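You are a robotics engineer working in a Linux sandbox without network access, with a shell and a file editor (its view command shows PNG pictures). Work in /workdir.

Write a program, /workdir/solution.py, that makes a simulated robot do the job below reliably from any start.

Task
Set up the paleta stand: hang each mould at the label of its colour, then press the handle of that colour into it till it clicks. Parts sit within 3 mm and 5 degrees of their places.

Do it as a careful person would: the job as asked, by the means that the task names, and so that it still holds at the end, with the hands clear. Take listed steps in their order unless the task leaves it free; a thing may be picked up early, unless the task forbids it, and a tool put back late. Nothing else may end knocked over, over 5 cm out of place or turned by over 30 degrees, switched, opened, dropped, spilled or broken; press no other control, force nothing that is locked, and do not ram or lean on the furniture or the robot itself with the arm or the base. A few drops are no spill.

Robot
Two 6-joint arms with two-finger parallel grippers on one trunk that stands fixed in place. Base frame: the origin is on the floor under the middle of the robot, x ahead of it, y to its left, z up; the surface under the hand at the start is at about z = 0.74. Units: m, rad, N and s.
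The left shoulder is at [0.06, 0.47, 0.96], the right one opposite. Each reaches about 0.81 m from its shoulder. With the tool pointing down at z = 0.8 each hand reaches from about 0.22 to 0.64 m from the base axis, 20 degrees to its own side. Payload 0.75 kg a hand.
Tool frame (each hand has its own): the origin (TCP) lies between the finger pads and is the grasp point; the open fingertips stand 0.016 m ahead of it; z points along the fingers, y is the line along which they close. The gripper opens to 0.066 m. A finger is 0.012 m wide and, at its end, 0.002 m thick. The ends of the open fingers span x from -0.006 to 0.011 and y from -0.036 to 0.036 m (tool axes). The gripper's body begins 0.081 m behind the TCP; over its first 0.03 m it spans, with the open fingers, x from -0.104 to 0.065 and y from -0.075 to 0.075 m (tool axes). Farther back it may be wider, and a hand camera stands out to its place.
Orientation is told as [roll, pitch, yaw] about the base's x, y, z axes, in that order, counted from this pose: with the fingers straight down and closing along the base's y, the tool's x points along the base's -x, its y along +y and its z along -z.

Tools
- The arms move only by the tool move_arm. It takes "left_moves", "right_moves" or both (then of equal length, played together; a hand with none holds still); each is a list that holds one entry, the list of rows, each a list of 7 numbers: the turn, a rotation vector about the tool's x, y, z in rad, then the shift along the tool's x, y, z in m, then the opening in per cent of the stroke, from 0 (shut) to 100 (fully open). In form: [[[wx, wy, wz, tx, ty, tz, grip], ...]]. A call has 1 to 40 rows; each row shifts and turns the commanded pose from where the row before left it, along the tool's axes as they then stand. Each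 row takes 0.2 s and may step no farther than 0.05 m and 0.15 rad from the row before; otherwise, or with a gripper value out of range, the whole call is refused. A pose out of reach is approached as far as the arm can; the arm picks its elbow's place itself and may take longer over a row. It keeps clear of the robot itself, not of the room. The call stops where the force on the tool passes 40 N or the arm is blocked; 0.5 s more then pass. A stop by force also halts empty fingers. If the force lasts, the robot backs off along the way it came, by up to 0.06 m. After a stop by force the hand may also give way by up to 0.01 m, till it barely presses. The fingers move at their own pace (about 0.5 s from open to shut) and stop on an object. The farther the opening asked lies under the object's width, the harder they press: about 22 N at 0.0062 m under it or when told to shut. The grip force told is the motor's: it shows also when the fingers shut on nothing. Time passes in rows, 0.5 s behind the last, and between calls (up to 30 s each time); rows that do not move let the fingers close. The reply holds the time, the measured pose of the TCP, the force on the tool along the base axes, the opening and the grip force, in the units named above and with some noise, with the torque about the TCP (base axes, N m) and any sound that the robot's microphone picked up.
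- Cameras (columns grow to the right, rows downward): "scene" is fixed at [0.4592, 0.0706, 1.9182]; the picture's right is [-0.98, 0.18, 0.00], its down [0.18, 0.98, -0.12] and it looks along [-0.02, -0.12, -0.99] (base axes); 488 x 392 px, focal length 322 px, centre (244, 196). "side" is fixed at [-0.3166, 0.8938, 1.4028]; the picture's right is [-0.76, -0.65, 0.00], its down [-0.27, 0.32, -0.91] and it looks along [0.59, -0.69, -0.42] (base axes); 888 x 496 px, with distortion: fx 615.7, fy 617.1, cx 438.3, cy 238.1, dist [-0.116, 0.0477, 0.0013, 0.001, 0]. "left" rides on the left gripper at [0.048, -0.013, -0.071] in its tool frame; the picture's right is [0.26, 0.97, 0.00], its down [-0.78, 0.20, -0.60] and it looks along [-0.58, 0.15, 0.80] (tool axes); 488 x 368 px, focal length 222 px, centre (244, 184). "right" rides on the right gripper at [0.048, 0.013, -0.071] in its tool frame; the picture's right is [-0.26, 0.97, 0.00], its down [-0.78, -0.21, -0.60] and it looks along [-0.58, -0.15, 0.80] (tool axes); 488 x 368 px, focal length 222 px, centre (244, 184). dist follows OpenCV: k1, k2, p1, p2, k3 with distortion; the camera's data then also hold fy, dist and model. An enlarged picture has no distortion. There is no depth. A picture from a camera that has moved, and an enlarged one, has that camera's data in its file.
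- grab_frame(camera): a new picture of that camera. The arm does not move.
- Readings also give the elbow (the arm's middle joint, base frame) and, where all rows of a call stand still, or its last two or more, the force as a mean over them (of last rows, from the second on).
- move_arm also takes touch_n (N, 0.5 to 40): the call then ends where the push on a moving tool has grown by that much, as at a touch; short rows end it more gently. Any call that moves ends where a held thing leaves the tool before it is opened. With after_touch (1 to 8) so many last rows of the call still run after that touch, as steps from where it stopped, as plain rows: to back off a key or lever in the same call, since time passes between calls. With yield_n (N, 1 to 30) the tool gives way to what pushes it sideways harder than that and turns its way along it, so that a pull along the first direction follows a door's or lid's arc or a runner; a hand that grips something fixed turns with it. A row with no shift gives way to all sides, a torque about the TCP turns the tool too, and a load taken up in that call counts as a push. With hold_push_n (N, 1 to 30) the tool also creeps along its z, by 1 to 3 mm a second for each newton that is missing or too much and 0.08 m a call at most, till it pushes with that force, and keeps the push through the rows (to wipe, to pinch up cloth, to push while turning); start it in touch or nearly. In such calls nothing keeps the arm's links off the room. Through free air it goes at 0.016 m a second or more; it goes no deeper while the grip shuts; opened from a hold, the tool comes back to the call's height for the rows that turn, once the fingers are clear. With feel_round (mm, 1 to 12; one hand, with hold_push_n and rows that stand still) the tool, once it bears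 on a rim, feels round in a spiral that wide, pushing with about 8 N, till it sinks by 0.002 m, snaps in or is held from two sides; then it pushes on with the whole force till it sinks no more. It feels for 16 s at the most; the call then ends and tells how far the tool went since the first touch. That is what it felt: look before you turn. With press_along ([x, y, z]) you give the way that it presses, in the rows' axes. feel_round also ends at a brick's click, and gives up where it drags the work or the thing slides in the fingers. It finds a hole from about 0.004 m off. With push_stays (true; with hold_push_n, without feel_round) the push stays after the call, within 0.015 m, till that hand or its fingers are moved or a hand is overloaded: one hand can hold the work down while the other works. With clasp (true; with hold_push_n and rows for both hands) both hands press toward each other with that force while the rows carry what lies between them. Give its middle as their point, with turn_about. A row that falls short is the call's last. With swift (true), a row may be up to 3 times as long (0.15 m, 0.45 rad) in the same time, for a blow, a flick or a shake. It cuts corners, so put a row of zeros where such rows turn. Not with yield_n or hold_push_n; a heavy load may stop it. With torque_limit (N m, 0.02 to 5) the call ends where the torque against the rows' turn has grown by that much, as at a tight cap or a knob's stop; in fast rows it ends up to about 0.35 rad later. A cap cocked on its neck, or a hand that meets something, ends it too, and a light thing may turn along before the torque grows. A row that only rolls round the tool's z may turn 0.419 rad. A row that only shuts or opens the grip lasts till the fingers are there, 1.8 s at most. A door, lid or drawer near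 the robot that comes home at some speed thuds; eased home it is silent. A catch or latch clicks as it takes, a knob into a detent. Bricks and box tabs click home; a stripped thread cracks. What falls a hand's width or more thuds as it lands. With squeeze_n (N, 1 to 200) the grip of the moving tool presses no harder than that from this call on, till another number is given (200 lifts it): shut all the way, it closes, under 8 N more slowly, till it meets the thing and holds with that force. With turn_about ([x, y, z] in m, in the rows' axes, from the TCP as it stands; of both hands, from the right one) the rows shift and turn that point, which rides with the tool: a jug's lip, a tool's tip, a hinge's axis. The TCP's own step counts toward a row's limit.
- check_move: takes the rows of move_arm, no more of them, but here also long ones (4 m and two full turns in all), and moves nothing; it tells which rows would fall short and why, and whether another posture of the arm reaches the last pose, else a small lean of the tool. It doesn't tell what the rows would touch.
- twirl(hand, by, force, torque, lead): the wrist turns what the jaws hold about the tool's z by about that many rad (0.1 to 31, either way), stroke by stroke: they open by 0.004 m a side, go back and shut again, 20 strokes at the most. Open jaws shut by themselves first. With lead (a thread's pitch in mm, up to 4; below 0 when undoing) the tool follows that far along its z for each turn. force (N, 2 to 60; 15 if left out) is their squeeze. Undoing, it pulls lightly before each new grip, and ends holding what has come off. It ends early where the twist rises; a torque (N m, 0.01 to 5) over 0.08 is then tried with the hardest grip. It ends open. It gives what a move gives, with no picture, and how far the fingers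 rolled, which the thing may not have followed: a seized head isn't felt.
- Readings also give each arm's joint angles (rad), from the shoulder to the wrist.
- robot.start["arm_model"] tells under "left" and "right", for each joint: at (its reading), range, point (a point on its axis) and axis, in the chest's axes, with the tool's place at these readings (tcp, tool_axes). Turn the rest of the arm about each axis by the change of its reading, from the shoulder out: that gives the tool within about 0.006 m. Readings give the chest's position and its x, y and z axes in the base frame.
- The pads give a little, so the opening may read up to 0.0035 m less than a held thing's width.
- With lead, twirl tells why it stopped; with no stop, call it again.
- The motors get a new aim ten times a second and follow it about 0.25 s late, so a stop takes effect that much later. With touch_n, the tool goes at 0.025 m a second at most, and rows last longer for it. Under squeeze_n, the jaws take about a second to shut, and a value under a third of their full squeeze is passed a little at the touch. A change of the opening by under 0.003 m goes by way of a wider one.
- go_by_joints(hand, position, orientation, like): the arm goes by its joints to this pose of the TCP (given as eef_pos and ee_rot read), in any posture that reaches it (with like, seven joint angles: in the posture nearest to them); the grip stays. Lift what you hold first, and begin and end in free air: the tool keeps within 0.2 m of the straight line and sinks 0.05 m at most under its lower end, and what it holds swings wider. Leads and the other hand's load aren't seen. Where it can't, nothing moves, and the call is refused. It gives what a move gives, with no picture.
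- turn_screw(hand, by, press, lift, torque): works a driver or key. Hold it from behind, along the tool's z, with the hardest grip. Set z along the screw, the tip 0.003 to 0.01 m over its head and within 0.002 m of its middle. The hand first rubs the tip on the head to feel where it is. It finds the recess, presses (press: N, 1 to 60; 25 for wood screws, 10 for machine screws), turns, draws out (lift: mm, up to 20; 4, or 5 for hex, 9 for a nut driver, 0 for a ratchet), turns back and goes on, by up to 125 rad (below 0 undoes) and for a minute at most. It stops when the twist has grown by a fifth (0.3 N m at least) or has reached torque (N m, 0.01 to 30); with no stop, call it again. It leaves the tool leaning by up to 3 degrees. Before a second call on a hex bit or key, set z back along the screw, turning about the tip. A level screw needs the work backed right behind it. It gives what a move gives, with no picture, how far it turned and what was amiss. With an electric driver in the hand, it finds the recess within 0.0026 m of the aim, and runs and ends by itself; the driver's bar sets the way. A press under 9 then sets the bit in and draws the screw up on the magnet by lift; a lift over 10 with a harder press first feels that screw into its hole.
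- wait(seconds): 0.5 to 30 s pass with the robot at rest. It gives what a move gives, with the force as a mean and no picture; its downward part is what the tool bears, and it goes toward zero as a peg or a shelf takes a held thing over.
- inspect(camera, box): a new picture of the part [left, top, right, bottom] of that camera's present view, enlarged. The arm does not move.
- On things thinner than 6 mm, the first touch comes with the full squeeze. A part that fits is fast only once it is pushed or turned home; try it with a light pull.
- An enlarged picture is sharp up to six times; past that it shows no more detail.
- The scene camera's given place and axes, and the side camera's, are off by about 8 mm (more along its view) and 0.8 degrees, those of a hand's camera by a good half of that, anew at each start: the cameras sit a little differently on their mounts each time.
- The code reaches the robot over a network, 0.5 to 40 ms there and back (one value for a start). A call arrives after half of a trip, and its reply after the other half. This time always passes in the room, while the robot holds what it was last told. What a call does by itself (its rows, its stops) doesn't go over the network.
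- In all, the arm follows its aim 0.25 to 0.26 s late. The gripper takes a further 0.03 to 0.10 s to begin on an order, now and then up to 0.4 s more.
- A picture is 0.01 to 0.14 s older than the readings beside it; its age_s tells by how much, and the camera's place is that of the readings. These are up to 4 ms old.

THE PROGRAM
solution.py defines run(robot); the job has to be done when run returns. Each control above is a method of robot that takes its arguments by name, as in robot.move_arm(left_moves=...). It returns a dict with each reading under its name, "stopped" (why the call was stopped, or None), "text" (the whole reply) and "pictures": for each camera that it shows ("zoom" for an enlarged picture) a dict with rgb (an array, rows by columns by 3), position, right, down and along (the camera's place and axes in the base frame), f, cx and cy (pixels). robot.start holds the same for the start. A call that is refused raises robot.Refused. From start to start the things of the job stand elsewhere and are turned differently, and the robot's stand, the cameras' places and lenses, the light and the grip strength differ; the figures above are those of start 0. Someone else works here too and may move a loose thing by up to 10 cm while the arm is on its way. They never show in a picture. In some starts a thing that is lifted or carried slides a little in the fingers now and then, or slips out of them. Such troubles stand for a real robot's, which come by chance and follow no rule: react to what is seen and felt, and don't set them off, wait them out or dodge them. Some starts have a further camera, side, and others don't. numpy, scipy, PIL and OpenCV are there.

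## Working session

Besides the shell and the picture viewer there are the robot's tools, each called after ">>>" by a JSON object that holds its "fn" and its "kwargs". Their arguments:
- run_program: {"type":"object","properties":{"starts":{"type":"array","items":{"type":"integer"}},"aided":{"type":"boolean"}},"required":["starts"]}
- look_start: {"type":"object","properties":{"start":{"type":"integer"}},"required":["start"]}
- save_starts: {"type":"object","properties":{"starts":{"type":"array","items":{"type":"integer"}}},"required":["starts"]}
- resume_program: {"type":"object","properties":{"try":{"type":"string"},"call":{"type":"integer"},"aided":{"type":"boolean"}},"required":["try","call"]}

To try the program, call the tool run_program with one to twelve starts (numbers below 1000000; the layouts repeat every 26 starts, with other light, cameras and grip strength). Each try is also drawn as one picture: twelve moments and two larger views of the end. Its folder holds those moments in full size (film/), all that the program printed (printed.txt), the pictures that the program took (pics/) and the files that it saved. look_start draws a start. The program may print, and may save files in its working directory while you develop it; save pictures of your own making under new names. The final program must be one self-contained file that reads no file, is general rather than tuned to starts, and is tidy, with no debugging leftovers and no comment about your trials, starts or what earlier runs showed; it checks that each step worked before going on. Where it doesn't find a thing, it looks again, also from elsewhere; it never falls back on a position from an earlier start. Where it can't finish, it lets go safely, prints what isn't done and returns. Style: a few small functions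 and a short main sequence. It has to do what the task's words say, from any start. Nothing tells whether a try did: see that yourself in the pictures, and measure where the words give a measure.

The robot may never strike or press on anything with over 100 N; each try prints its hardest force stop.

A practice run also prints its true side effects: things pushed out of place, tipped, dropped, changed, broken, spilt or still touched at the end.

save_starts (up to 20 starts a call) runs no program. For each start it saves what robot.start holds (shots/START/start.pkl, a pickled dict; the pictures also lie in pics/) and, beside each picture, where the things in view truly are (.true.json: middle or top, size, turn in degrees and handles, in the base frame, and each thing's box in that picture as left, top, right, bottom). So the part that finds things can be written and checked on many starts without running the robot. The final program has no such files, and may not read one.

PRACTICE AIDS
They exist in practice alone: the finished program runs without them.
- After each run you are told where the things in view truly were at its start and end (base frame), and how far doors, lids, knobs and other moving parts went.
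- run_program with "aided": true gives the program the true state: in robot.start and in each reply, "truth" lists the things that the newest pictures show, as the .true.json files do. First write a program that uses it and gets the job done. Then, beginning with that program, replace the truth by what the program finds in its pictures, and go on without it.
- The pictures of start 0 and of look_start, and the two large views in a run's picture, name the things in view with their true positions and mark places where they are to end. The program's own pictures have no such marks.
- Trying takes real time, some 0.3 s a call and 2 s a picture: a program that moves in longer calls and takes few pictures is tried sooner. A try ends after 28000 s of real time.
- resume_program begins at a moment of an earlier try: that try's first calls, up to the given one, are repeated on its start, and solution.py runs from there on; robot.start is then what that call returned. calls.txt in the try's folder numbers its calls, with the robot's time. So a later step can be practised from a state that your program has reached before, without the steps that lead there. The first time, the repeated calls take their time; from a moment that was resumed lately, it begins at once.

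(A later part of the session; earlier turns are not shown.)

View /workdir/tmp/m0.png

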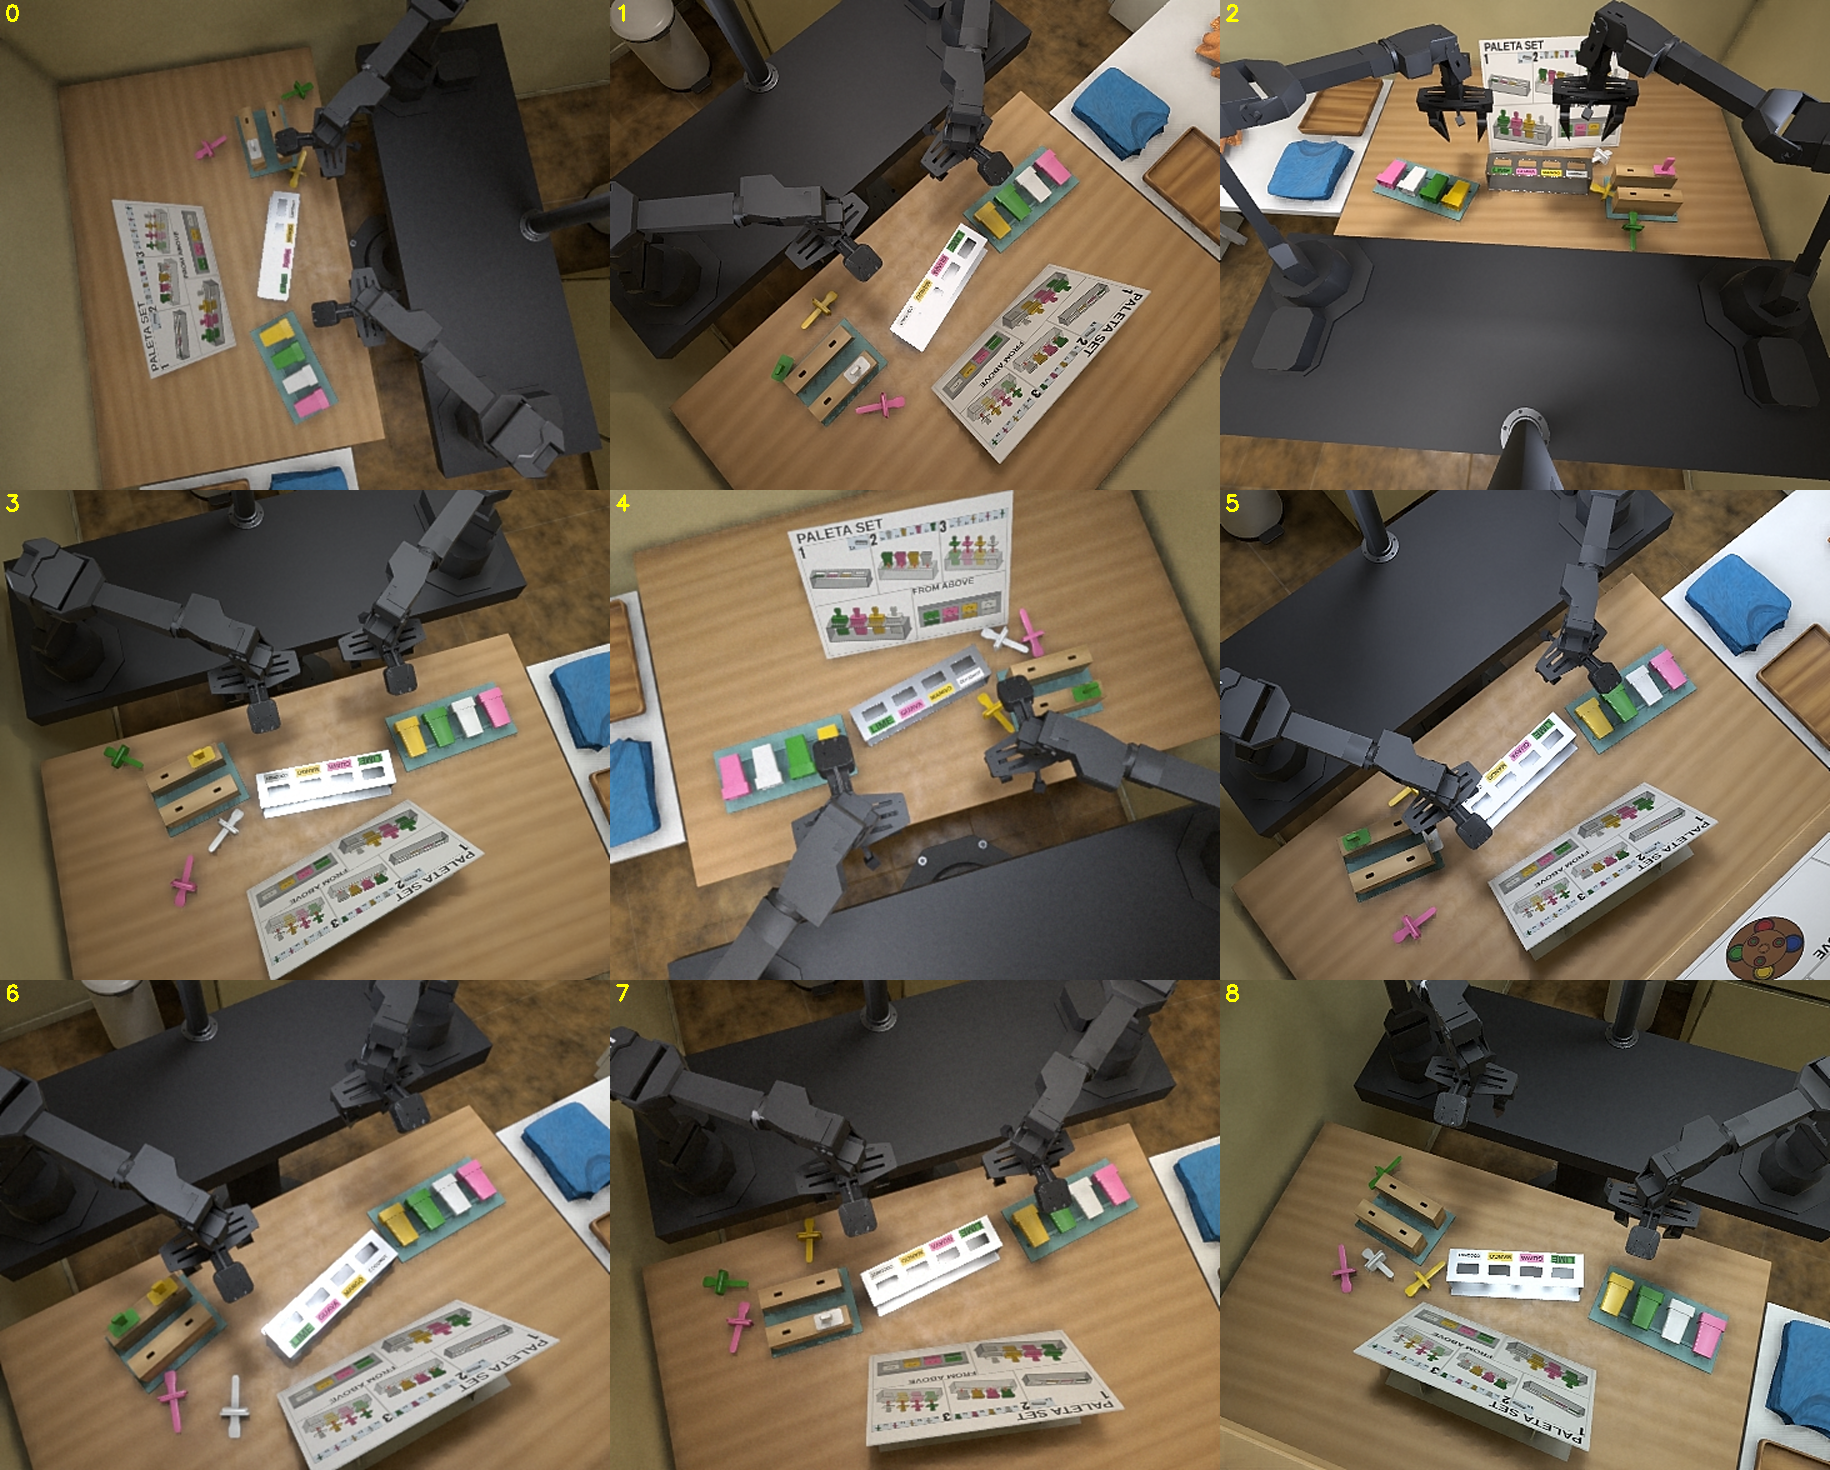

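View /workdir/tmp/m1.png

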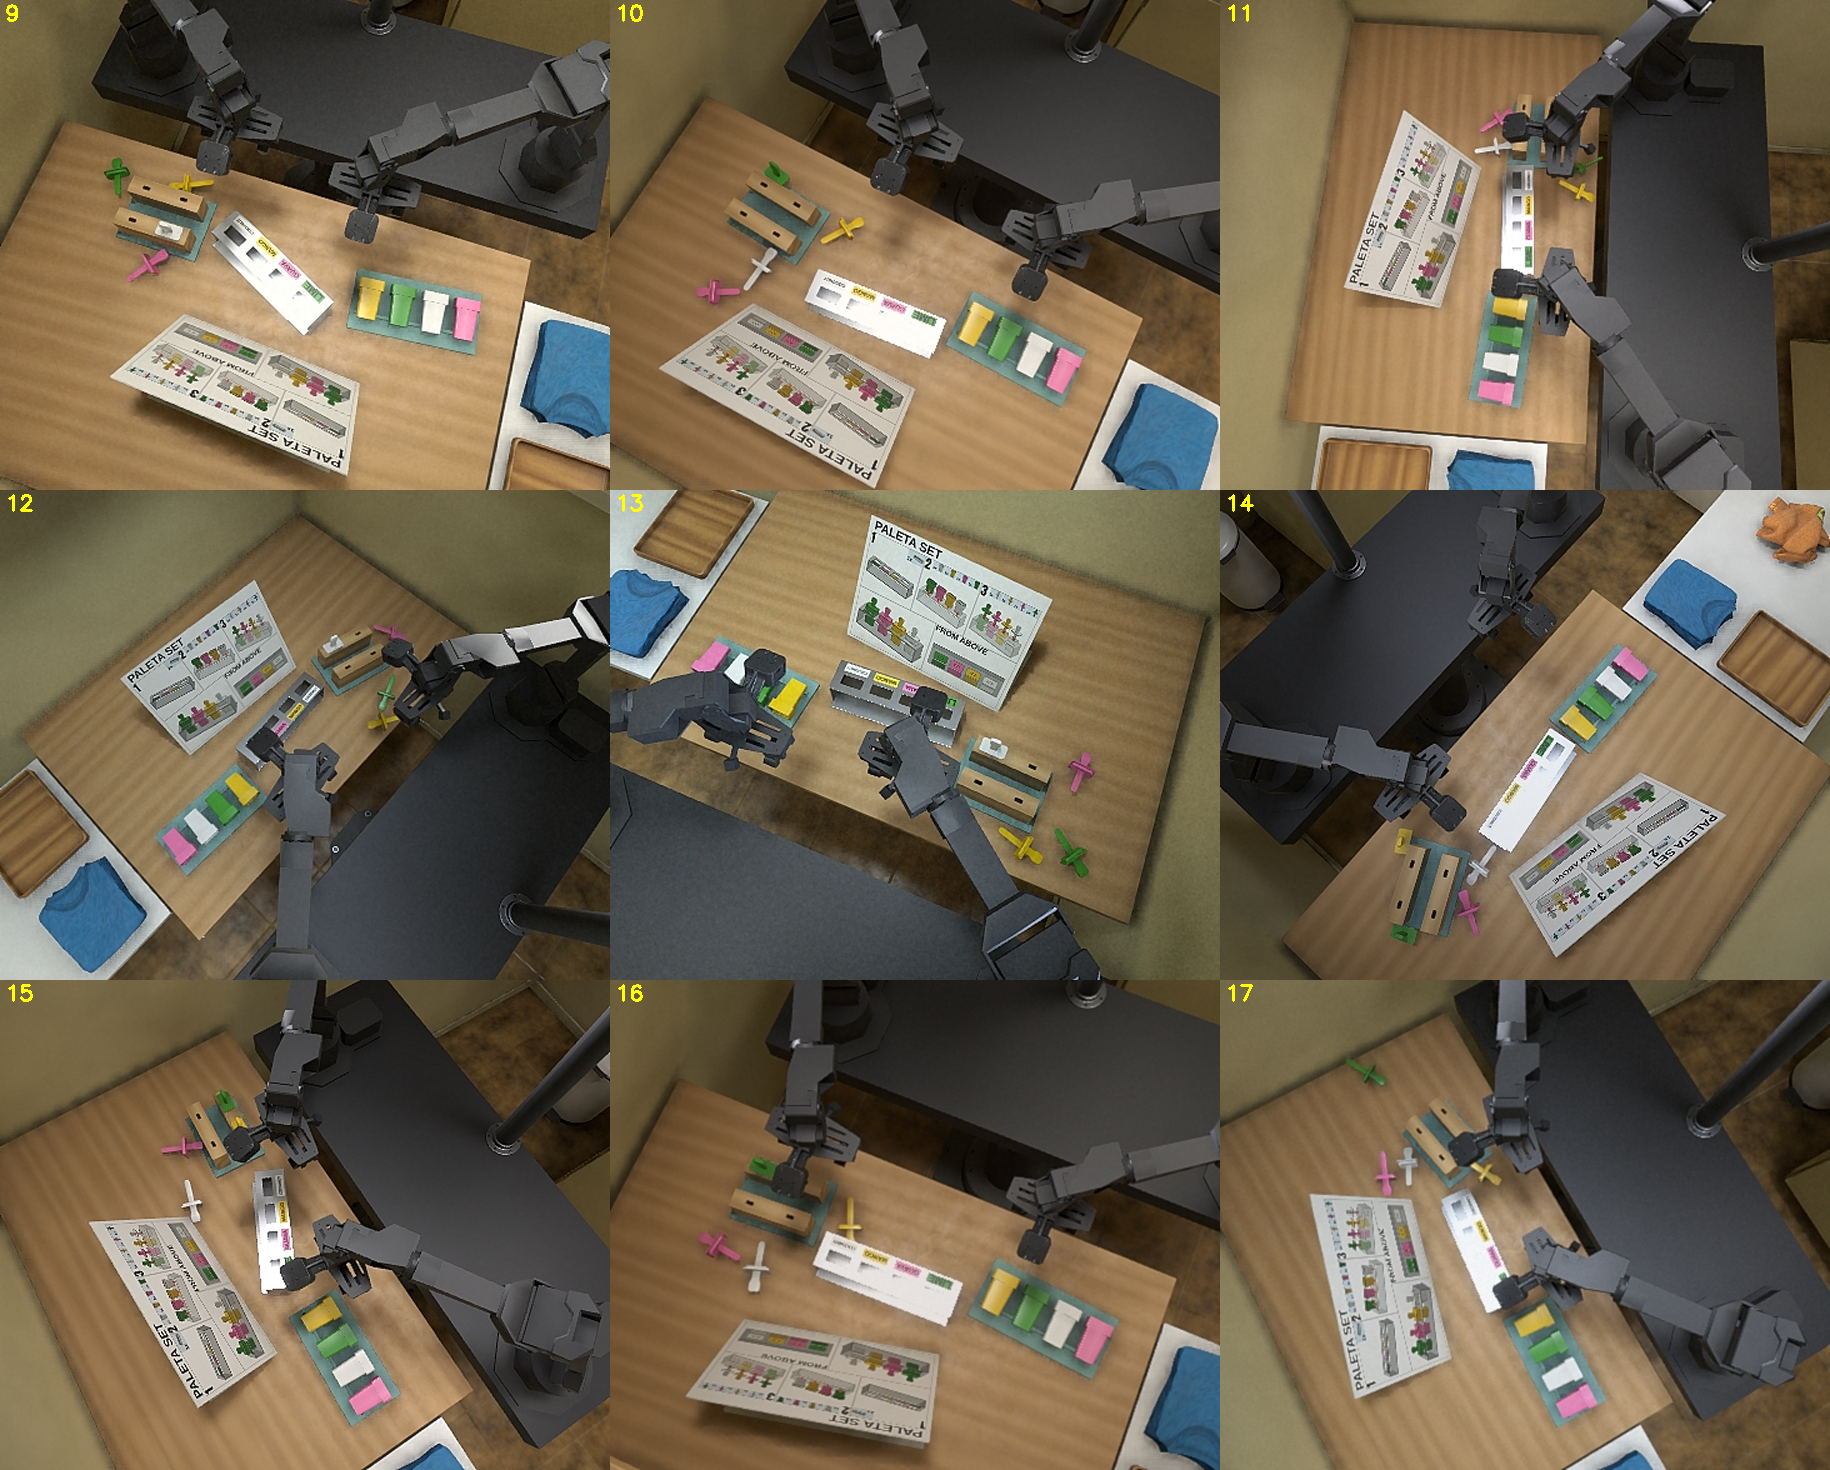

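View /workdir/tmp/m2.png

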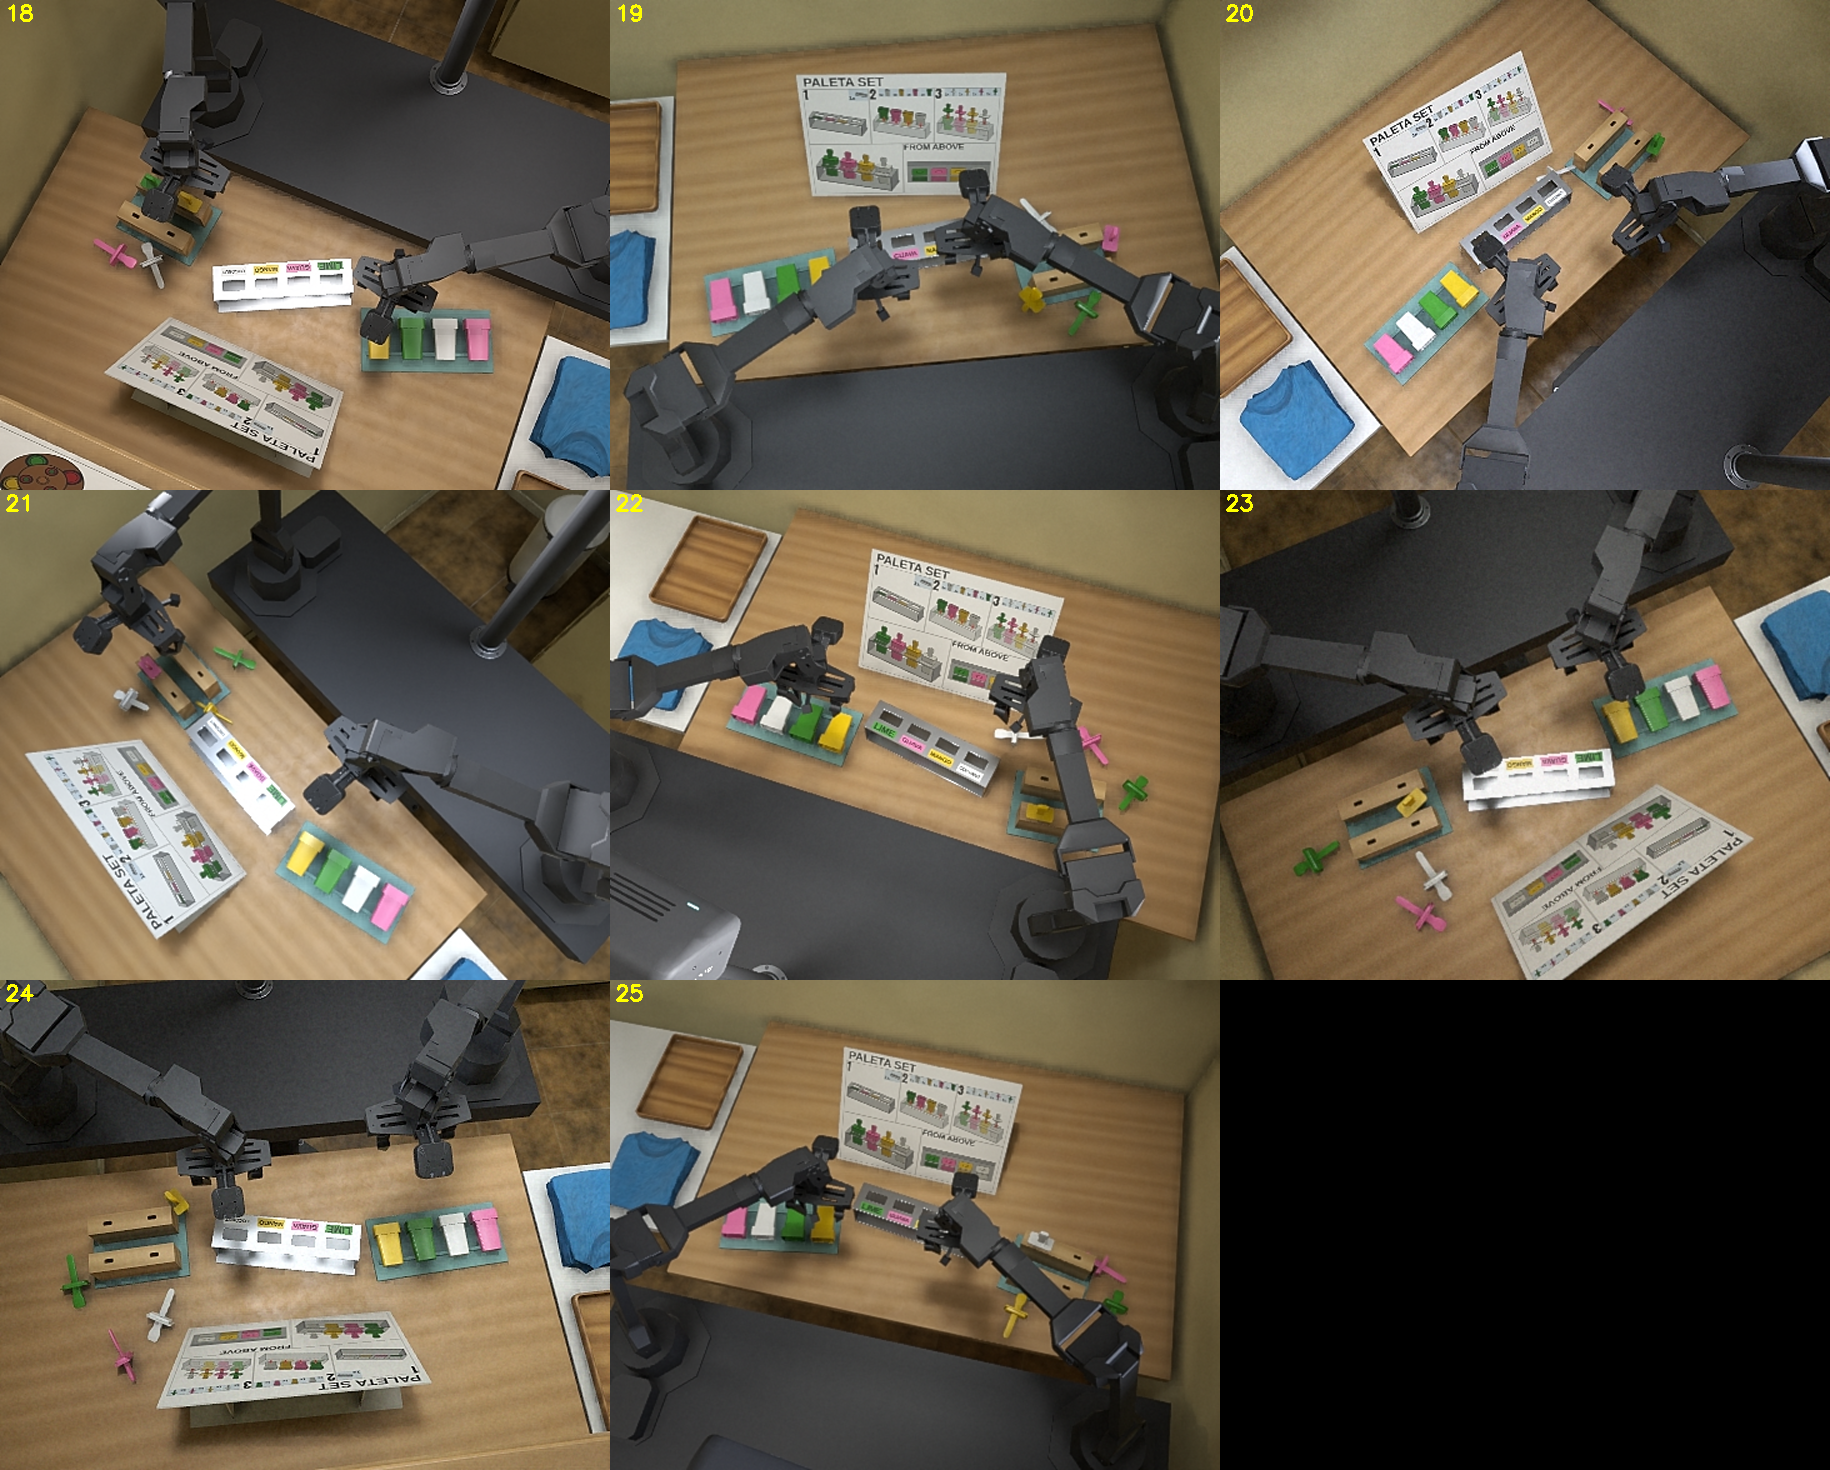

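```bash
cd /workdir; python3 -c "
import json,pickle
for s in range(13,26):
    t=json.load(open(f'shots/{s}/pics/000_scene.true.json'))
    d=pickle.load(open(f'shots/{s}/start.pkl','rb'))
    print('---',s,len(d['pictures']),d['pictures']['scene']['position'],d['pictures']['scene']['f'])
    print('; '.join(f\"{th['name'].replace('paleta ','')} {th['centre']} {th['yaw']:.0f} {th['tilt']}\" for th in t['things'] if not ('mould' in th['name'] and 'paleta' in th['name']) and 'leaf' not in th['name']), len(t['things']))
"
```

```text
--- 13 4 [ 0.1163 -0.225   1.8576] 417.6
stand [0.551, -0.01, 0.779] 92 0; green handle [0.388, -0.477, 0.758] 146 105; pink handle [0.564, -0.449, 0.758] 84 105; yellow handle [0.362, -0.374, 0.758] 167 105; white handle [0.516, -0.25, 0.816] -93 0; handle holder [0.474, -0.293, 0.78] -93 0 10
--- 14 4 [ 0.5766 -0.2437  1.8851] 358.5
stand [0.529, -0.142, 0.779] -85 0; green handle [0.517, -0.571, 0.796] -160 4; pink handle [0.603, -0.455, 0.753] -121 78; yellow handle [0.378, -0.425, 0.796] -59 4; white handle [0.552, -0.352, 0.758] 4 105; handle holder [0.486, -0.471, 0.78] -65 0; mould board [0.519, 0.178, 0.748] -92 0 12
--- 15 4 [0.4754 0.1492 1.8201] 344.0
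stand [0.408, -0.116, 0.779] -115 0; green handle [0.338, -0.47, 0.816] -93 0; pink handle [0.498, -0.454, 0.756] -114 90; yellow handle [0.343, -0.381, 0.816] -93 0; white handle [0.546, -0.305, 0.758] -18 105; mould board [0.419, 0.232, 0.748] -91 0; handle holder [0.38, -0.428, 0.78] -93 0 12
--- 16 4 [ 0.6836 -0.0353  2.1919] 538.5
stand [0.546, -0.157, 0.779] -88 0; green handle [0.434, -0.485, 0.816] -87 0; pink handle [0.619, -0.517, 0.758] 172 105; yellow handle [0.462, -0.281, 0.757] 112 98; white handle [0.624, -0.426, 0.753] -72 78; mould board [0.489, 0.178, 0.748] -95 0; handle holder [0.471, -0.438, 0.78] -87 0 11
--- 17 4 [0.3865 0.1565 1.9686] 376.4
stand [0.439, 0.003, 0.779] -95 0; green handle [0.472, -0.574, 0.758] -146 105; pink handle [0.555, -0.297, 0.758] -24 105; yellow handle [0.331, -0.18, 0.758] -152 105; white handle [0.493, -0.283, 0.758] -23 105; mould board [0.406, 0.331, 0.748] -91 0; handle holder [0.375, -0.293, 0.78] -79 0 12
--- 18 4 [ 0.6172 -0.0168  2.191 ] 521.1
stand [0.383, -0.163, 0.779] -64 0; green handle [0.291, -0.515, 0.816] -95 0; pink handle [0.457, -0.55, 0.756] -8 90; yellow handle [0.299, -0.426, 0.816] -95 0; white handle [0.449, -0.455, 0.756] 136 90; mould board [0.366, 0.174, 0.748] -68 0; handle holder [0.335, -0.474, 0.78] -95 0 12
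--- 19 4 [-0.0274  0.0567  2.1729] 538.5
stand [0.45, 0.013, 0.779] -85 0; green handle [0.269, -0.323, 0.756] -131 90; pink handle [0.415, -0.396, 0.796] -19 3; yellow handle [0.297, -0.206, 0.796] 36 10; white handle [0.496, -0.258, 0.756] -57 90; handle holder [0.379, -0.296, 0.78] -82 0; mould board [0.382, 0.337, 0.748] -82 0 12
--- 20 4 [0.1295 0.3037 2.1557] 464.8
stand [0.548, -0.041, 0.779] -93 0; green handle [0.442, -0.44, 0.796] 109 6; pink handle [0.596, -0.455, 0.764] -83 92; yellow handle [0.372, -0.364, 0.758] -16 105; white handle [0.573, -0.211, 0.763] 168 82; mould board [0.509, 0.286, 0.748] -87 0 10
--- 21 4 [0.4593 0.0908 1.8307] 363.6
stand [0.443, -0.167, 0.779] -90 0; green handle [0.258, -0.412, 0.758] 28 105; pink handle [0.438, -0.495, 0.816] -90 0; yellow handle [0.391, -0.324, 0.77] 106 98; white handle [0.525, -0.492, 0.758] -160 105; handle holder [0.398, -0.45, 0.78] -90 0; mould board [0.42, 0.176, 0.748] -73 0 12
--- 22 4 [-0.1524 -0.2692  2.1474] 529.6
stand [0.378, -0.145, 0.779] -100 0; green handle [0.416, -0.598, 0.758] 66 105; pink handle [0.5, -0.49, 0.758] 132 105; yellow handle [0.285, -0.407, 0.816] -84 0; white handle [0.474, -0.324, 0.758] 8 105; handle holder [0.33, -0.448, 0.78] -84 0; mould board [0.352, 0.182, 0.748] -91 0 12
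--- 23 4 [ 0.5849 -0.1027  1.8883] 431.4
stand [0.444, -0.001, 0.779] -110 0; green handle [0.39, -0.471, 0.758] -173 105; pink handle [0.579, -0.324, 0.758] -58 105; yellow handle [0.383, -0.246, 0.81] -70 0; white handle [0.523, -0.274, 0.758] 99 105; handle holder [0.38, -0.299, 0.78] -93 0; mould board [0.415, 0.323, 0.748] -95 0 12
--- 24 4 [0.7285 0.002  1.8435] 420.7
stand [0.424, 0.01, 0.779] -102 0; green handle [0.447, -0.439, 0.758] -83 105; pink handle [0.61, -0.339, 0.771] 19 112; yellow handle [0.311, -0.209, 0.796] 33 10; white handle [0.538, -0.26, 0.758] -119 105; handle holder [0.388, -0.304, 0.78] -88 0; mould board [0.441, 0.336, 0.748] -88 0 12
--- 25 4 [-0.1282 -0.1224  2.1555] 495.2
stand [0.499, 0.002, 0.779] -98 0; green handle [0.379, -0.491, 0.758] -105 105; pink handle [0.478, -0.461, 0.756] 156 90; yellow handle [0.315, -0.267, 0.756] 77 90; white handle [0.481, -0.293, 0.816] -101 0; mould board [0.424, 0.328, 0.748] -80 0; handle holder [0.433, -0.329, 0.78] -101 0 12
```

```bash
cd /workdir; cat > solution.py <<'EOF'
import numpy as np, pickle, time, os, sys
from scipy.spatial.transform import Rotation as Rot
R0=np.diag([-1.,1,-1])
def pose(r,h):
    return np.array(r[h+'_eef_pos']), Rot.from_euler('xyz',r[h+'_ee_rot']).as_matrix()@R0
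def run(robot):
    print(os.getcwd(), os.listdir('.'), sys.version, os.cpu_count())
    print([a for a in dir(robot) if not a.startswith('_')])
    s=robot.start
    print(s.get('truth'))
    for cam,box in [('side',[240,120,420,290]),('side',[240,275,390,385]),('side',[450,170,620,270]),('left',[200,120,400,220]),('right',[160,70,260,150]),('right',[10,85,110,165]),('right',[160,170,240,250]),('right',[270,200,450,368]),('scene',[190,150,260,250])]:
        t=time.time()
        r=robot.inspect(camera=cam,box=box)
        print(cam,box,time.time()-t,{k:(v if k!='rgb' else v.shape) for k,v in r['pictures']['zoom'].items()}, list(r.keys()))
    print(r['text'])
    r=robot.move_arm(left_moves=[[[0,0,0,0,0.02,0,100]]*5])
    print(r['text'], list(r['pictures']), list(r.keys()))
    r=robot.check_move(left_moves=[[[0,0,0,0,0.02,0,100],[0,0,0,-0.5,0.0,0,100]]])
    print(r)
    r=robot.grab_frame(camera='left')
    print(r['text'], list(r['pictures']), list(r.keys()))
    print(r.get('truth'))
EOF
```

```text
(no output)
```

>>> {"fn": "run_program", "kwargs": {"starts": [0], "aided": true}}

```text
start 0: the program ran to its end; ended at 2 s after 12 calls; force stops 0; side effects: none; picture: runs/004_start0/film.png
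truly, at the start (base frame, m): paleta stand middle [0.503, -0.073, 0.779], turned -107.0 degrees; green paleta mould middle [0.528, 0.238, 0.765], turned -73.0 degrees; pink paleta mould middle [0.486, 0.376, 0.765], turned -73.0 degrees; yellow paleta mould middle [0.55, 0.169, 0.765], turned -73.0 degrees; white paleta mould middle [0.507, 0.307, 0.765], turned -73.0 degrees; green paleta handle middle [0.367, -0.535, 0.758], turned 112.0 degrees; pink paleta handle middle [0.652, -0.406, 0.758], turned -71.0 degrees; yellow paleta handle middle [0.405, -0.293, 0.758], turned -31.0 degrees; white paleta handle middle [0.521, -0.351, 0.816], turned -85.0 degrees; handle holder middle [0.485, -0.4, 0.78], turned -85.0 degrees; mould board middle [0.518, 0.273, 0.748], turned -73.0 degrees
truly, at the end (base frame, m): paleta stand middle [0.503, -0.073, 0.779], turned -107.0 degrees; green paleta mould middle [0.528, 0.238, 0.765], turned -73.0 degrees; pink paleta mould middle [0.486, 0.376, 0.765], turned -73.0 degrees; yellow paleta mould middle [0.55, 0.169, 0.765], turned -73.0 degrees; white paleta mould middle [0.507, 0.307, 0.765], turned -73.0 degrees; green paleta handle middle [0.367, -0.535, 0.758], turned 112.0 degrees; pink paleta handle middle [0.652, -0.406, 0.758], turned -71.0 degrees; yellow paleta handle middle [0.405, -0.293, 0.758], turned -31.0 degrees; white paleta handle middle [0.521, -0.351, 0.816], turned -85.0 degrees; handle holder middle [0.485, -0.4, 0.78], turned -85.0 degrees; mould board middle [0.518, 0.273, 0.748], turned -73.0 degrees
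5, 'foot_top_z': [0.728, 0.788]}, {'name': 'pink paleta handle', 'centre': [0.652, -0.406, 0.758], 'size': [0.056, 0.031, 0.113], 'yaw': -71.0, 'tilt': 105, 'foot_top_z': [0.728, 0.788]}, {'name': 'yellow paleta handle', 'centre': [0.405, -0.293, 0.758], 'size': [0.056, 0.031, 0.113], 'yaw': -31.0, 'tilt': 105, 'foot_top_z': [0.728, 0.788]}, {'name': 'white paleta handle', 'centre': [0.521, -0.351, 0.816], 'size': [0.056, 0.031, 0.113], 'yaw': -85.0, 'tilt': 0, 'foot_top_z': [0.76, 0.873]}, {'name': 'handle holder', 'centre': [0.485, -0.4, 0.78], 'size': [0.2, 0.15, 0.08], 'yaw': -85.0, 'tilt': 0, 'foot_top_z': [0.74, 0.82]}, {'name': 'mould board', 'centre': [0.518, 0.273, 0.748], 'size': [0.29, 0.14, 0.017], 'yaw': -73.0, 'tilt': 0, 'foot_top_z': [0.74, 0.757]}], 'pictures': {}}
taken ['left'] ['stopped', 'text', 'taken', 'truth', 'pictures']
[{'name': 'paleta stand', 'centre': [0.503, -0.073, 0.779], 'size': [0.3, 0.09, 0.078], 'yaw': -107.0, 'tilt': 0, 'foot_top_z': [0.74, 0.818]}, {'name': 'green paleta mould', 'centre': [0.528, 0.238, 0.765], 'size': [0.056, 0.031, 0.088], 'yaw': -73.0, 'tilt': 90, 'foot_top_z': [0.75, 0.781]}, {'name': 'pink paleta mould', 'centre': [0.486, 0.376, 0.765], 'size': [0.056, 0.031, 0.088], 'yaw': -73.0, 'tilt': 90, 'foot_top_z': [0.75, 0.781]}, {'name': 'yellow paleta mould', 'centre': [0.55, 0.169, 0.765], 'size': [0.056, 0.031, 0.088], 'yaw': -73.0, 'tilt': 90, 'foot_top_z': [0.75, 0.781]}, {'name': 'white paleta mould', 'centre': [0.507, 0.307, 0.765], 'size': [0.056, 0.031, 0.088], 'yaw': -73.0, 'tilt': 90, 'foot_top_z': [0.75, 0.781]}, {'name': 'green paleta handle', 'centre': [0.367, -0.535, 0.758], 'size': [0.056, 0.031, 0.113], 'yaw': 112.0, 'tilt': 105, 'foot_top_z': [0.728, 0.788]}, {'name': 'pink paleta handle', 'centre': [0.652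, -0.406, 0.758], 'size': [0.056, 0.031, 0.113], 'yaw': -71.0, 'tilt': 105, 'foot_top_z': [0.728, 0.788]}, {'name': 'yellow paleta handle', 'centre': [0.405, -0.293, 0.758], 'size': [0.056, 0.031, 0.113], 'yaw': -31.0, 'tilt': 105, 'foot_top_z': [0.728, 0.788]}, {'name': 'white paleta handle', 'centre': [0.521, -0.351, 0.816], 'size': [0.056, 0.031, 0.113], 'yaw': -85.0, 'tilt': 0, 'foot_top_z': [0.76, 0.873]}, {'name': 'handle holder', 'centre': [0.485, -0.4, 0.78], 'size': [0.2, 0.15, 0.08], 'yaw': -85.0, 'tilt': 0, 'foot_top_z': [0.74, 0.82]}, {'name': 'mould board', 'centre': [0.518, 0.273, 0.748], 'size': [0.29, 0.14, 0.017], 'yaw': -73.0, 'tilt': 0, 'foot_top_z': [0.74, 0.757]}]
```

```bash
cd /workdir; ls -R runs/004_start0; cut -c1-700 runs/004_start0/printed.txt; cat runs/004_start0/calls.txt
```

```text
runs/004_start0:
calls.txt
film
film.png
pics
printed.txt
solution.py

runs/004_start0/film:
00_0s.png
01_0s.png
02_0s.png
03_0s.png
04_0s.png
05_0s.png
06_2s.png
07_2s.png
08_2s.png
09_2s.png
10_2s.png
11_2s.png

runs/004_start0/pics:
000_left.json
000_left.png
000_right.json
000_right.png
000_scene.json
000_scene.png
000_side.json
000_side.png
001_zoom.json
001_zoom.png
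002_zoom.json
002_zoom.png
003_zoom.json
003_zoom.png
004_zoom.json
004_zoom.png
005_zoom.json
005_zoom.png
006_zoom.json
006_zoom.png
007_zoom.json
007_zoom.png
008_zoom.json
008_zoom.png
009_zoom.json
009_zoom.png
012_left.json
012_left.png
/workdir/runs/004_start0 ['.link', 'solution.py', 'printed.txt', 'pics'] 3.13.15 (main, Aug  5 2026, 12:25:43) [GCC 15.3.0] 2
['Refused', 'start']
[{'name': 'paleta stand', 'centre': [0.503, -0.073, 0.779], 'size': [0.3, 0.09, 0.078], 'yaw': -107.0, 'tilt': 0, 'foot_top_z': [0.74, 0.818]}, {'name': 'green paleta mould', 'centre': [0.528, 0.238, 0.765], 'size': [0.056, 0.031, 0.088], 'yaw': -73.0, 'tilt': 90, 'foot_top_z': [0.75, 0.781]}, {'name': 'pink paleta mould', 'centre': [0.486, 0.376, 0.765], 'size': [0.056, 0.031, 0.088], 'yaw': -73.0, 'tilt': 90, 'foot_top_z': [0.75, 0.781]}, {'name': 'yellow paleta mould', 'centre': [0.55, 0.169, 0.765], 'size': [0.056, 0.031, 0.088], 'yaw': -73.0, 'tilt': 90, 'foot_top_z': [0.75, 0.781]}, {'name': 'white paleta mould', 'centre': [0.507, 0.307, 0.765], 'size': [0.056, 0.031, 0.088], 'yaw': -7
side [240, 120, 420, 290] 1.4560554027557373 {'position': array([-0.3166,  0.8938,  1.4028]), 'right': array([-0.7567, -0.6537,  0.    ]), 'down': array([-0.2725,  0.3154, -0.909 ]), 'along': array([ 0.5943, -0.6879, -0.4168]), 'f': 1780.0, 'cx': 762.0, 'cy': 346.7, 'age_s': 0.059, 'rgb': (498, 888, 3)} ['stopped', 'text', '2.89 times; it has an f, cx and cy of its own', 'truth', 'pictures']
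side [240, 275, 390, 385] 1.1301844120025635 {'position': array([-0.3166,  0.8938,  1.4028]), 'right': array([-0.7567, -0.6537,  0.    ]), 'down': array([-0.2725,  0.3154, -0.909 ]), 'along': array([ 0.5943, -0.6879, -0.4168]), 'f': 2732.3, 'cx': 999.5, 'cy': -163.6, 'age_s': 0.079, 'rgb': (498, 888, 3)} ['stopped', 'text', '4.44 times; it has an f, cx and cy of its own', 'truth', 'pictures']
side [450, 170, 620, 270] 1.096374273300171 {'position': array([-0.3166,  0.8938,  1.4028]), 'right': array([-0.7567, -0.6537,  0.    ]), 'down': array([-0.2725,  0.3154, -0.909 ]), 'along': array([ 0.5943, -0.6879, -0.4168]), 'f': 3040.9, 'cx': -38.5, 'cy': 339.8, 'age_s': 0.042, 'rgb': (498, 888, 3)} ['stopped', 'text', '4.94 times; it has an f, cx and cy of its own', 'truth', 'pictures']
left [200, 120, 400, 220] 0.4968419075012207 {'position': array([0.2857, 0.1073, 1.1166]), 'right': array([-0.2543,  0.967 ,  0.0132]), 'down': array([0.7802, 0.1971, 0.5936]), 'along': array([ 0.5714,  0.1612, -0.8047]), 'f': 542.5, 'cx': 107.4, 'cy': 218.2, 'age_s': 0.016, 'rgb': (368, 488, 3)} ['stopped', 'text', '2.44 times; it has an f, cx and cy of its own', 'truth', 'pictures']
right [160, 70, 260, 150] 0.48250269889831543 {'position': array([ 0.3033, -0.2162,  1.1058]), 'right': array([ 0.2545,  0.967 , -0.0054]), 'down': array([ 0.7791, -0.2018,  0.5936]), 'along': array([ 0.573 , -0.1553, -0.8047]), 'f': 1022.7, 'cx': 400.4, 'cy': 524.4, 'age_s': 0.048, 'rgb': (368, 488, 3)} ['stopped', 'text', '4.60 times; it has an f, cx and cy of its own', 'truth', 'pictures']
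right [10, 85, 110, 165] 0.46741461753845215 {'position': array([ 0.3033, -0.2162,  1.1058]), 'right': array([ 0.2546,  0.967 , -0.0054]), 'down': array([ 0.7791, -0.2018,  0.5936]), 'along': array([ 0.573 , -0.1553, -0.8047]), 'f': 1022.7, 'cx': 1090.4, 'cy': 455.4, 'age_s': 0.034, 'rgb': (368, 488, 3)} ['stopped', 'text', '4.60 times; it has an f, cx and cy of its own', 'truth', 'pictures']
right [160, 170, 240, 250] 0.5230960845947266 {'position': array([ 0.3033, -0.2162,  1.1058]), 'right': array([ 0.2546,  0.967 , -0.0054]), 'down': array([ 0.7791, -0.2018,  0.5936]), 'along': array([ 0.573 , -0.1553, -0.8047]), 'f': 1022.7, 'cx': 446.4, 'cy': 64.4, 'age_s': 0.021, 'rgb': (368, 488, 3)} ['stopped', 'text', '4.60 times; it has an f, cx and cy of its own', 'truth', 'pictures']
right [270, 200, 450, 368] 0.5399982929229736 {'position': array([ 0.3033, -0.2162,  1.1058]), 'right': array([ 0.2546,  0.967 , -0.0054]), 'down': array([ 0.7791, -0.2018,  0.5936]), 'along': array([ 0.573 , -0.1553, -0.8047]), 'f': 487.0, 'cx': -10.1, 'cy': -35.0, 'age_s': 0.031, 'rgb': (368, 488, 3)} ['stopped', 'text', '2.19 times; it has an f, cx and cy of its own', 'truth', 'pictures']
scene [190, 150, 260, 250] 0.615302324295044 {'position': array([0.4592, 0.0706, 1.9182]), 'right': array([-0.9835,  0.181 ,  0.    ]), 'down': array([ 0.1797,  0.9763, -0.1203]), 'along': array([-0.0218, -0.1183, -0.9927]), 'f': 1262.7, 'cx': 318.5, 'cy': 180.3, 'age_s': 0.091, 'rgb': (392, 488, 3)} ['stopped', 'text', '3.92 times; it has an f, cx and cy of its own', 'truth', 'pictures']
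3.92 times; it has an f, cx and cy of its own
time_s: 1.7
left_eef_pos: [0.334, 0.2189, 1.0409]
left_ee_rot: [0.016, 0.018, 0.0]
left_ft_force: [6.3, -5.8, 3.1]
left_torque: [0.15, 0.09, 0.02]
left_opening: 0.0659
left_finger_force: 0.1
left_joint angles: [0.742, 0.059, 0.0, 1.564, 0.002, 1.545, 0.74]
left_elbow: [0.117, 0.418, 1.256]
right_eef_pos: [0.3499, -0.2292, 1.0342]
right_ee_rot: [-0.004, 0.007, 0.001]
right_ft_force: [0.7, 0.7, 0.1]
right_torque: [-0.03, -0.12, -0.03]
right_opening: 0.0659
right_finger_force: 0.1
right_joint angles: [0.691, 0.066, 0.0, 1.576, 0.002, 1.508, 0.689]
right_elbow: [0.121, -0.419, 1.255]
left joints allow a turn about the tool's z of: [3.665, -2.269]
chest position: [0.0001, 0.0001, 0.9601]
chest axes: [[1.0, 0.0, 0.0], [0.0, 1.0, 0.0], [0.0, 0.0, 1.0]] [] ['stopped', 'text', 'time_s', 'left_eef_pos', 'left_ee_rot', 'left_ft_force', 'left_torque', 'left_opening', 'left_finger_force', 'left_joint angles', 'left_elbow', 'right_eef_pos', 'right_ee_rot', 'right_ft_force', 'right_torque', 'right_opening', 'right_finger_force', 'right_joint angles', 'right_elbow', "left joints allow a turn about the tool's z of", 'chest position', 'chest axes', 'truth', 'pictures']
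{'stopped': None, 'text': 'left hand would fall short: row 2 (row 2: the arm is stretched; short by 0.29 m and 0.0 rad; no clear posture reaches the last pose from here)', 'left hand would fall short': 'row 2 (row 2: the arm is stretched; short by 0.29 m and 0.0 rad; no clear posture reaches the last pose from here)', 'truth': [{'name': 'paleta stand', 'centre': [0.503, -0.073, 0.779], 'size': [0.3, 0.09, 0.078], 'yaw': -107.0, 'tilt': 0, 'foot_top_z': [0.74, 0.818]}, {'name': 'green paleta mould', 'centre': [0.528, 0.238, 0.765], 'size': [0.056, 0.031, 0.088], 'yaw': -73.0, 'tilt': 90, 'foot_top_z': [0.75, 0.781]}, {'name': 'pink paleta mould', 'centre': [0.486, 0.376, 0.765], 'size': [0.05
taken ['left'] ['stopped', 'text', 'taken', 'truth', 'pictures']
[{'name': 'paleta stand', 'centre': [0.503, -0.073, 0.779], 'size': [0.3, 0.09, 0.078], 'yaw': -107.0, 'tilt': 0, 'foot_top_z': [0.74, 0.818]}, {'name': 'green paleta mould', 'centre': [0.528, 0.238, 0.765], 'size': [0.056, 0.031, 0.088], 'yaw': -73.0, 'tilt': 90, 'foot_top_z': [0.75, 0.781]}, {'name': 'pink paleta mould', 'centre': [0.486, 0.376, 0.765], 'size': [0.056, 0.031, 0.088], 'yaw': -73.0, 'tilt': 90, 'foot_top_z': [0.75, 0.781]}, {'name': 'yellow paleta mould', 'centre': [0.55, 0.169, 0.765], 'size': [0.056, 0.031, 0.088], 'yaw': -73.0, 'tilt': 90, 'foot_top_z': [0.75, 0.781]}, {'name': 'white paleta mould', 'centre': [0.507, 0.307, 0.765], 'size': [0.056, 0.031, 0.088], 'yaw': -7
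1 0.1 s inspect
2 0.1 s inspect
3 0.1 s inspect
4 0.1 s inspect
5 0.1 s inspect
6 0.1 s inspect
7 0.2 s inspect
8 0.2 s inspect
9 0.2 s inspect
10 1.7 s move_arm
11 1.7 s check_move
12 1.7 s grab_frame
```

View /workdir/runs/004_start0/film.png

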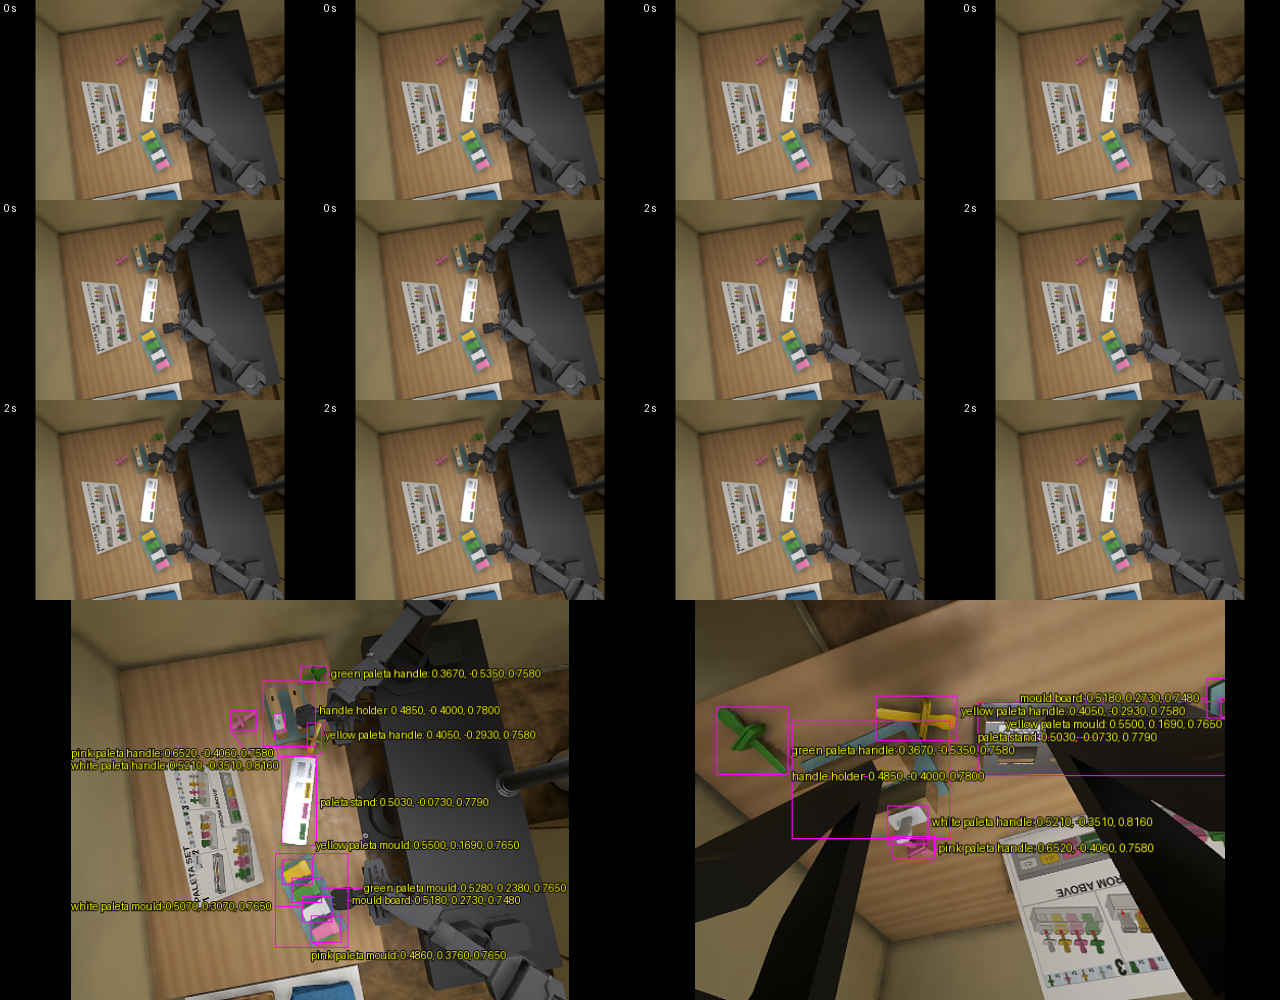

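```bash
cd /workdir; python3 -c "
import cv2,numpy as np
p='runs/004_start0/pics/00%d_zoom.png'
a=[cv2.imread(p%i) for i in range(1,10)]
cv2.imwrite('tmp/a.png',np.vstack([np.hstack([a[0],a[1]]),np.hstack([a[2],a[2]*0])]))
cv2.imwrite('tmp/b.png',np.vstack([np.hstack(a[3:6]),np.hstack([a[6],a[7],a[8][:368]])]))
"
```

```text
(no output)
```

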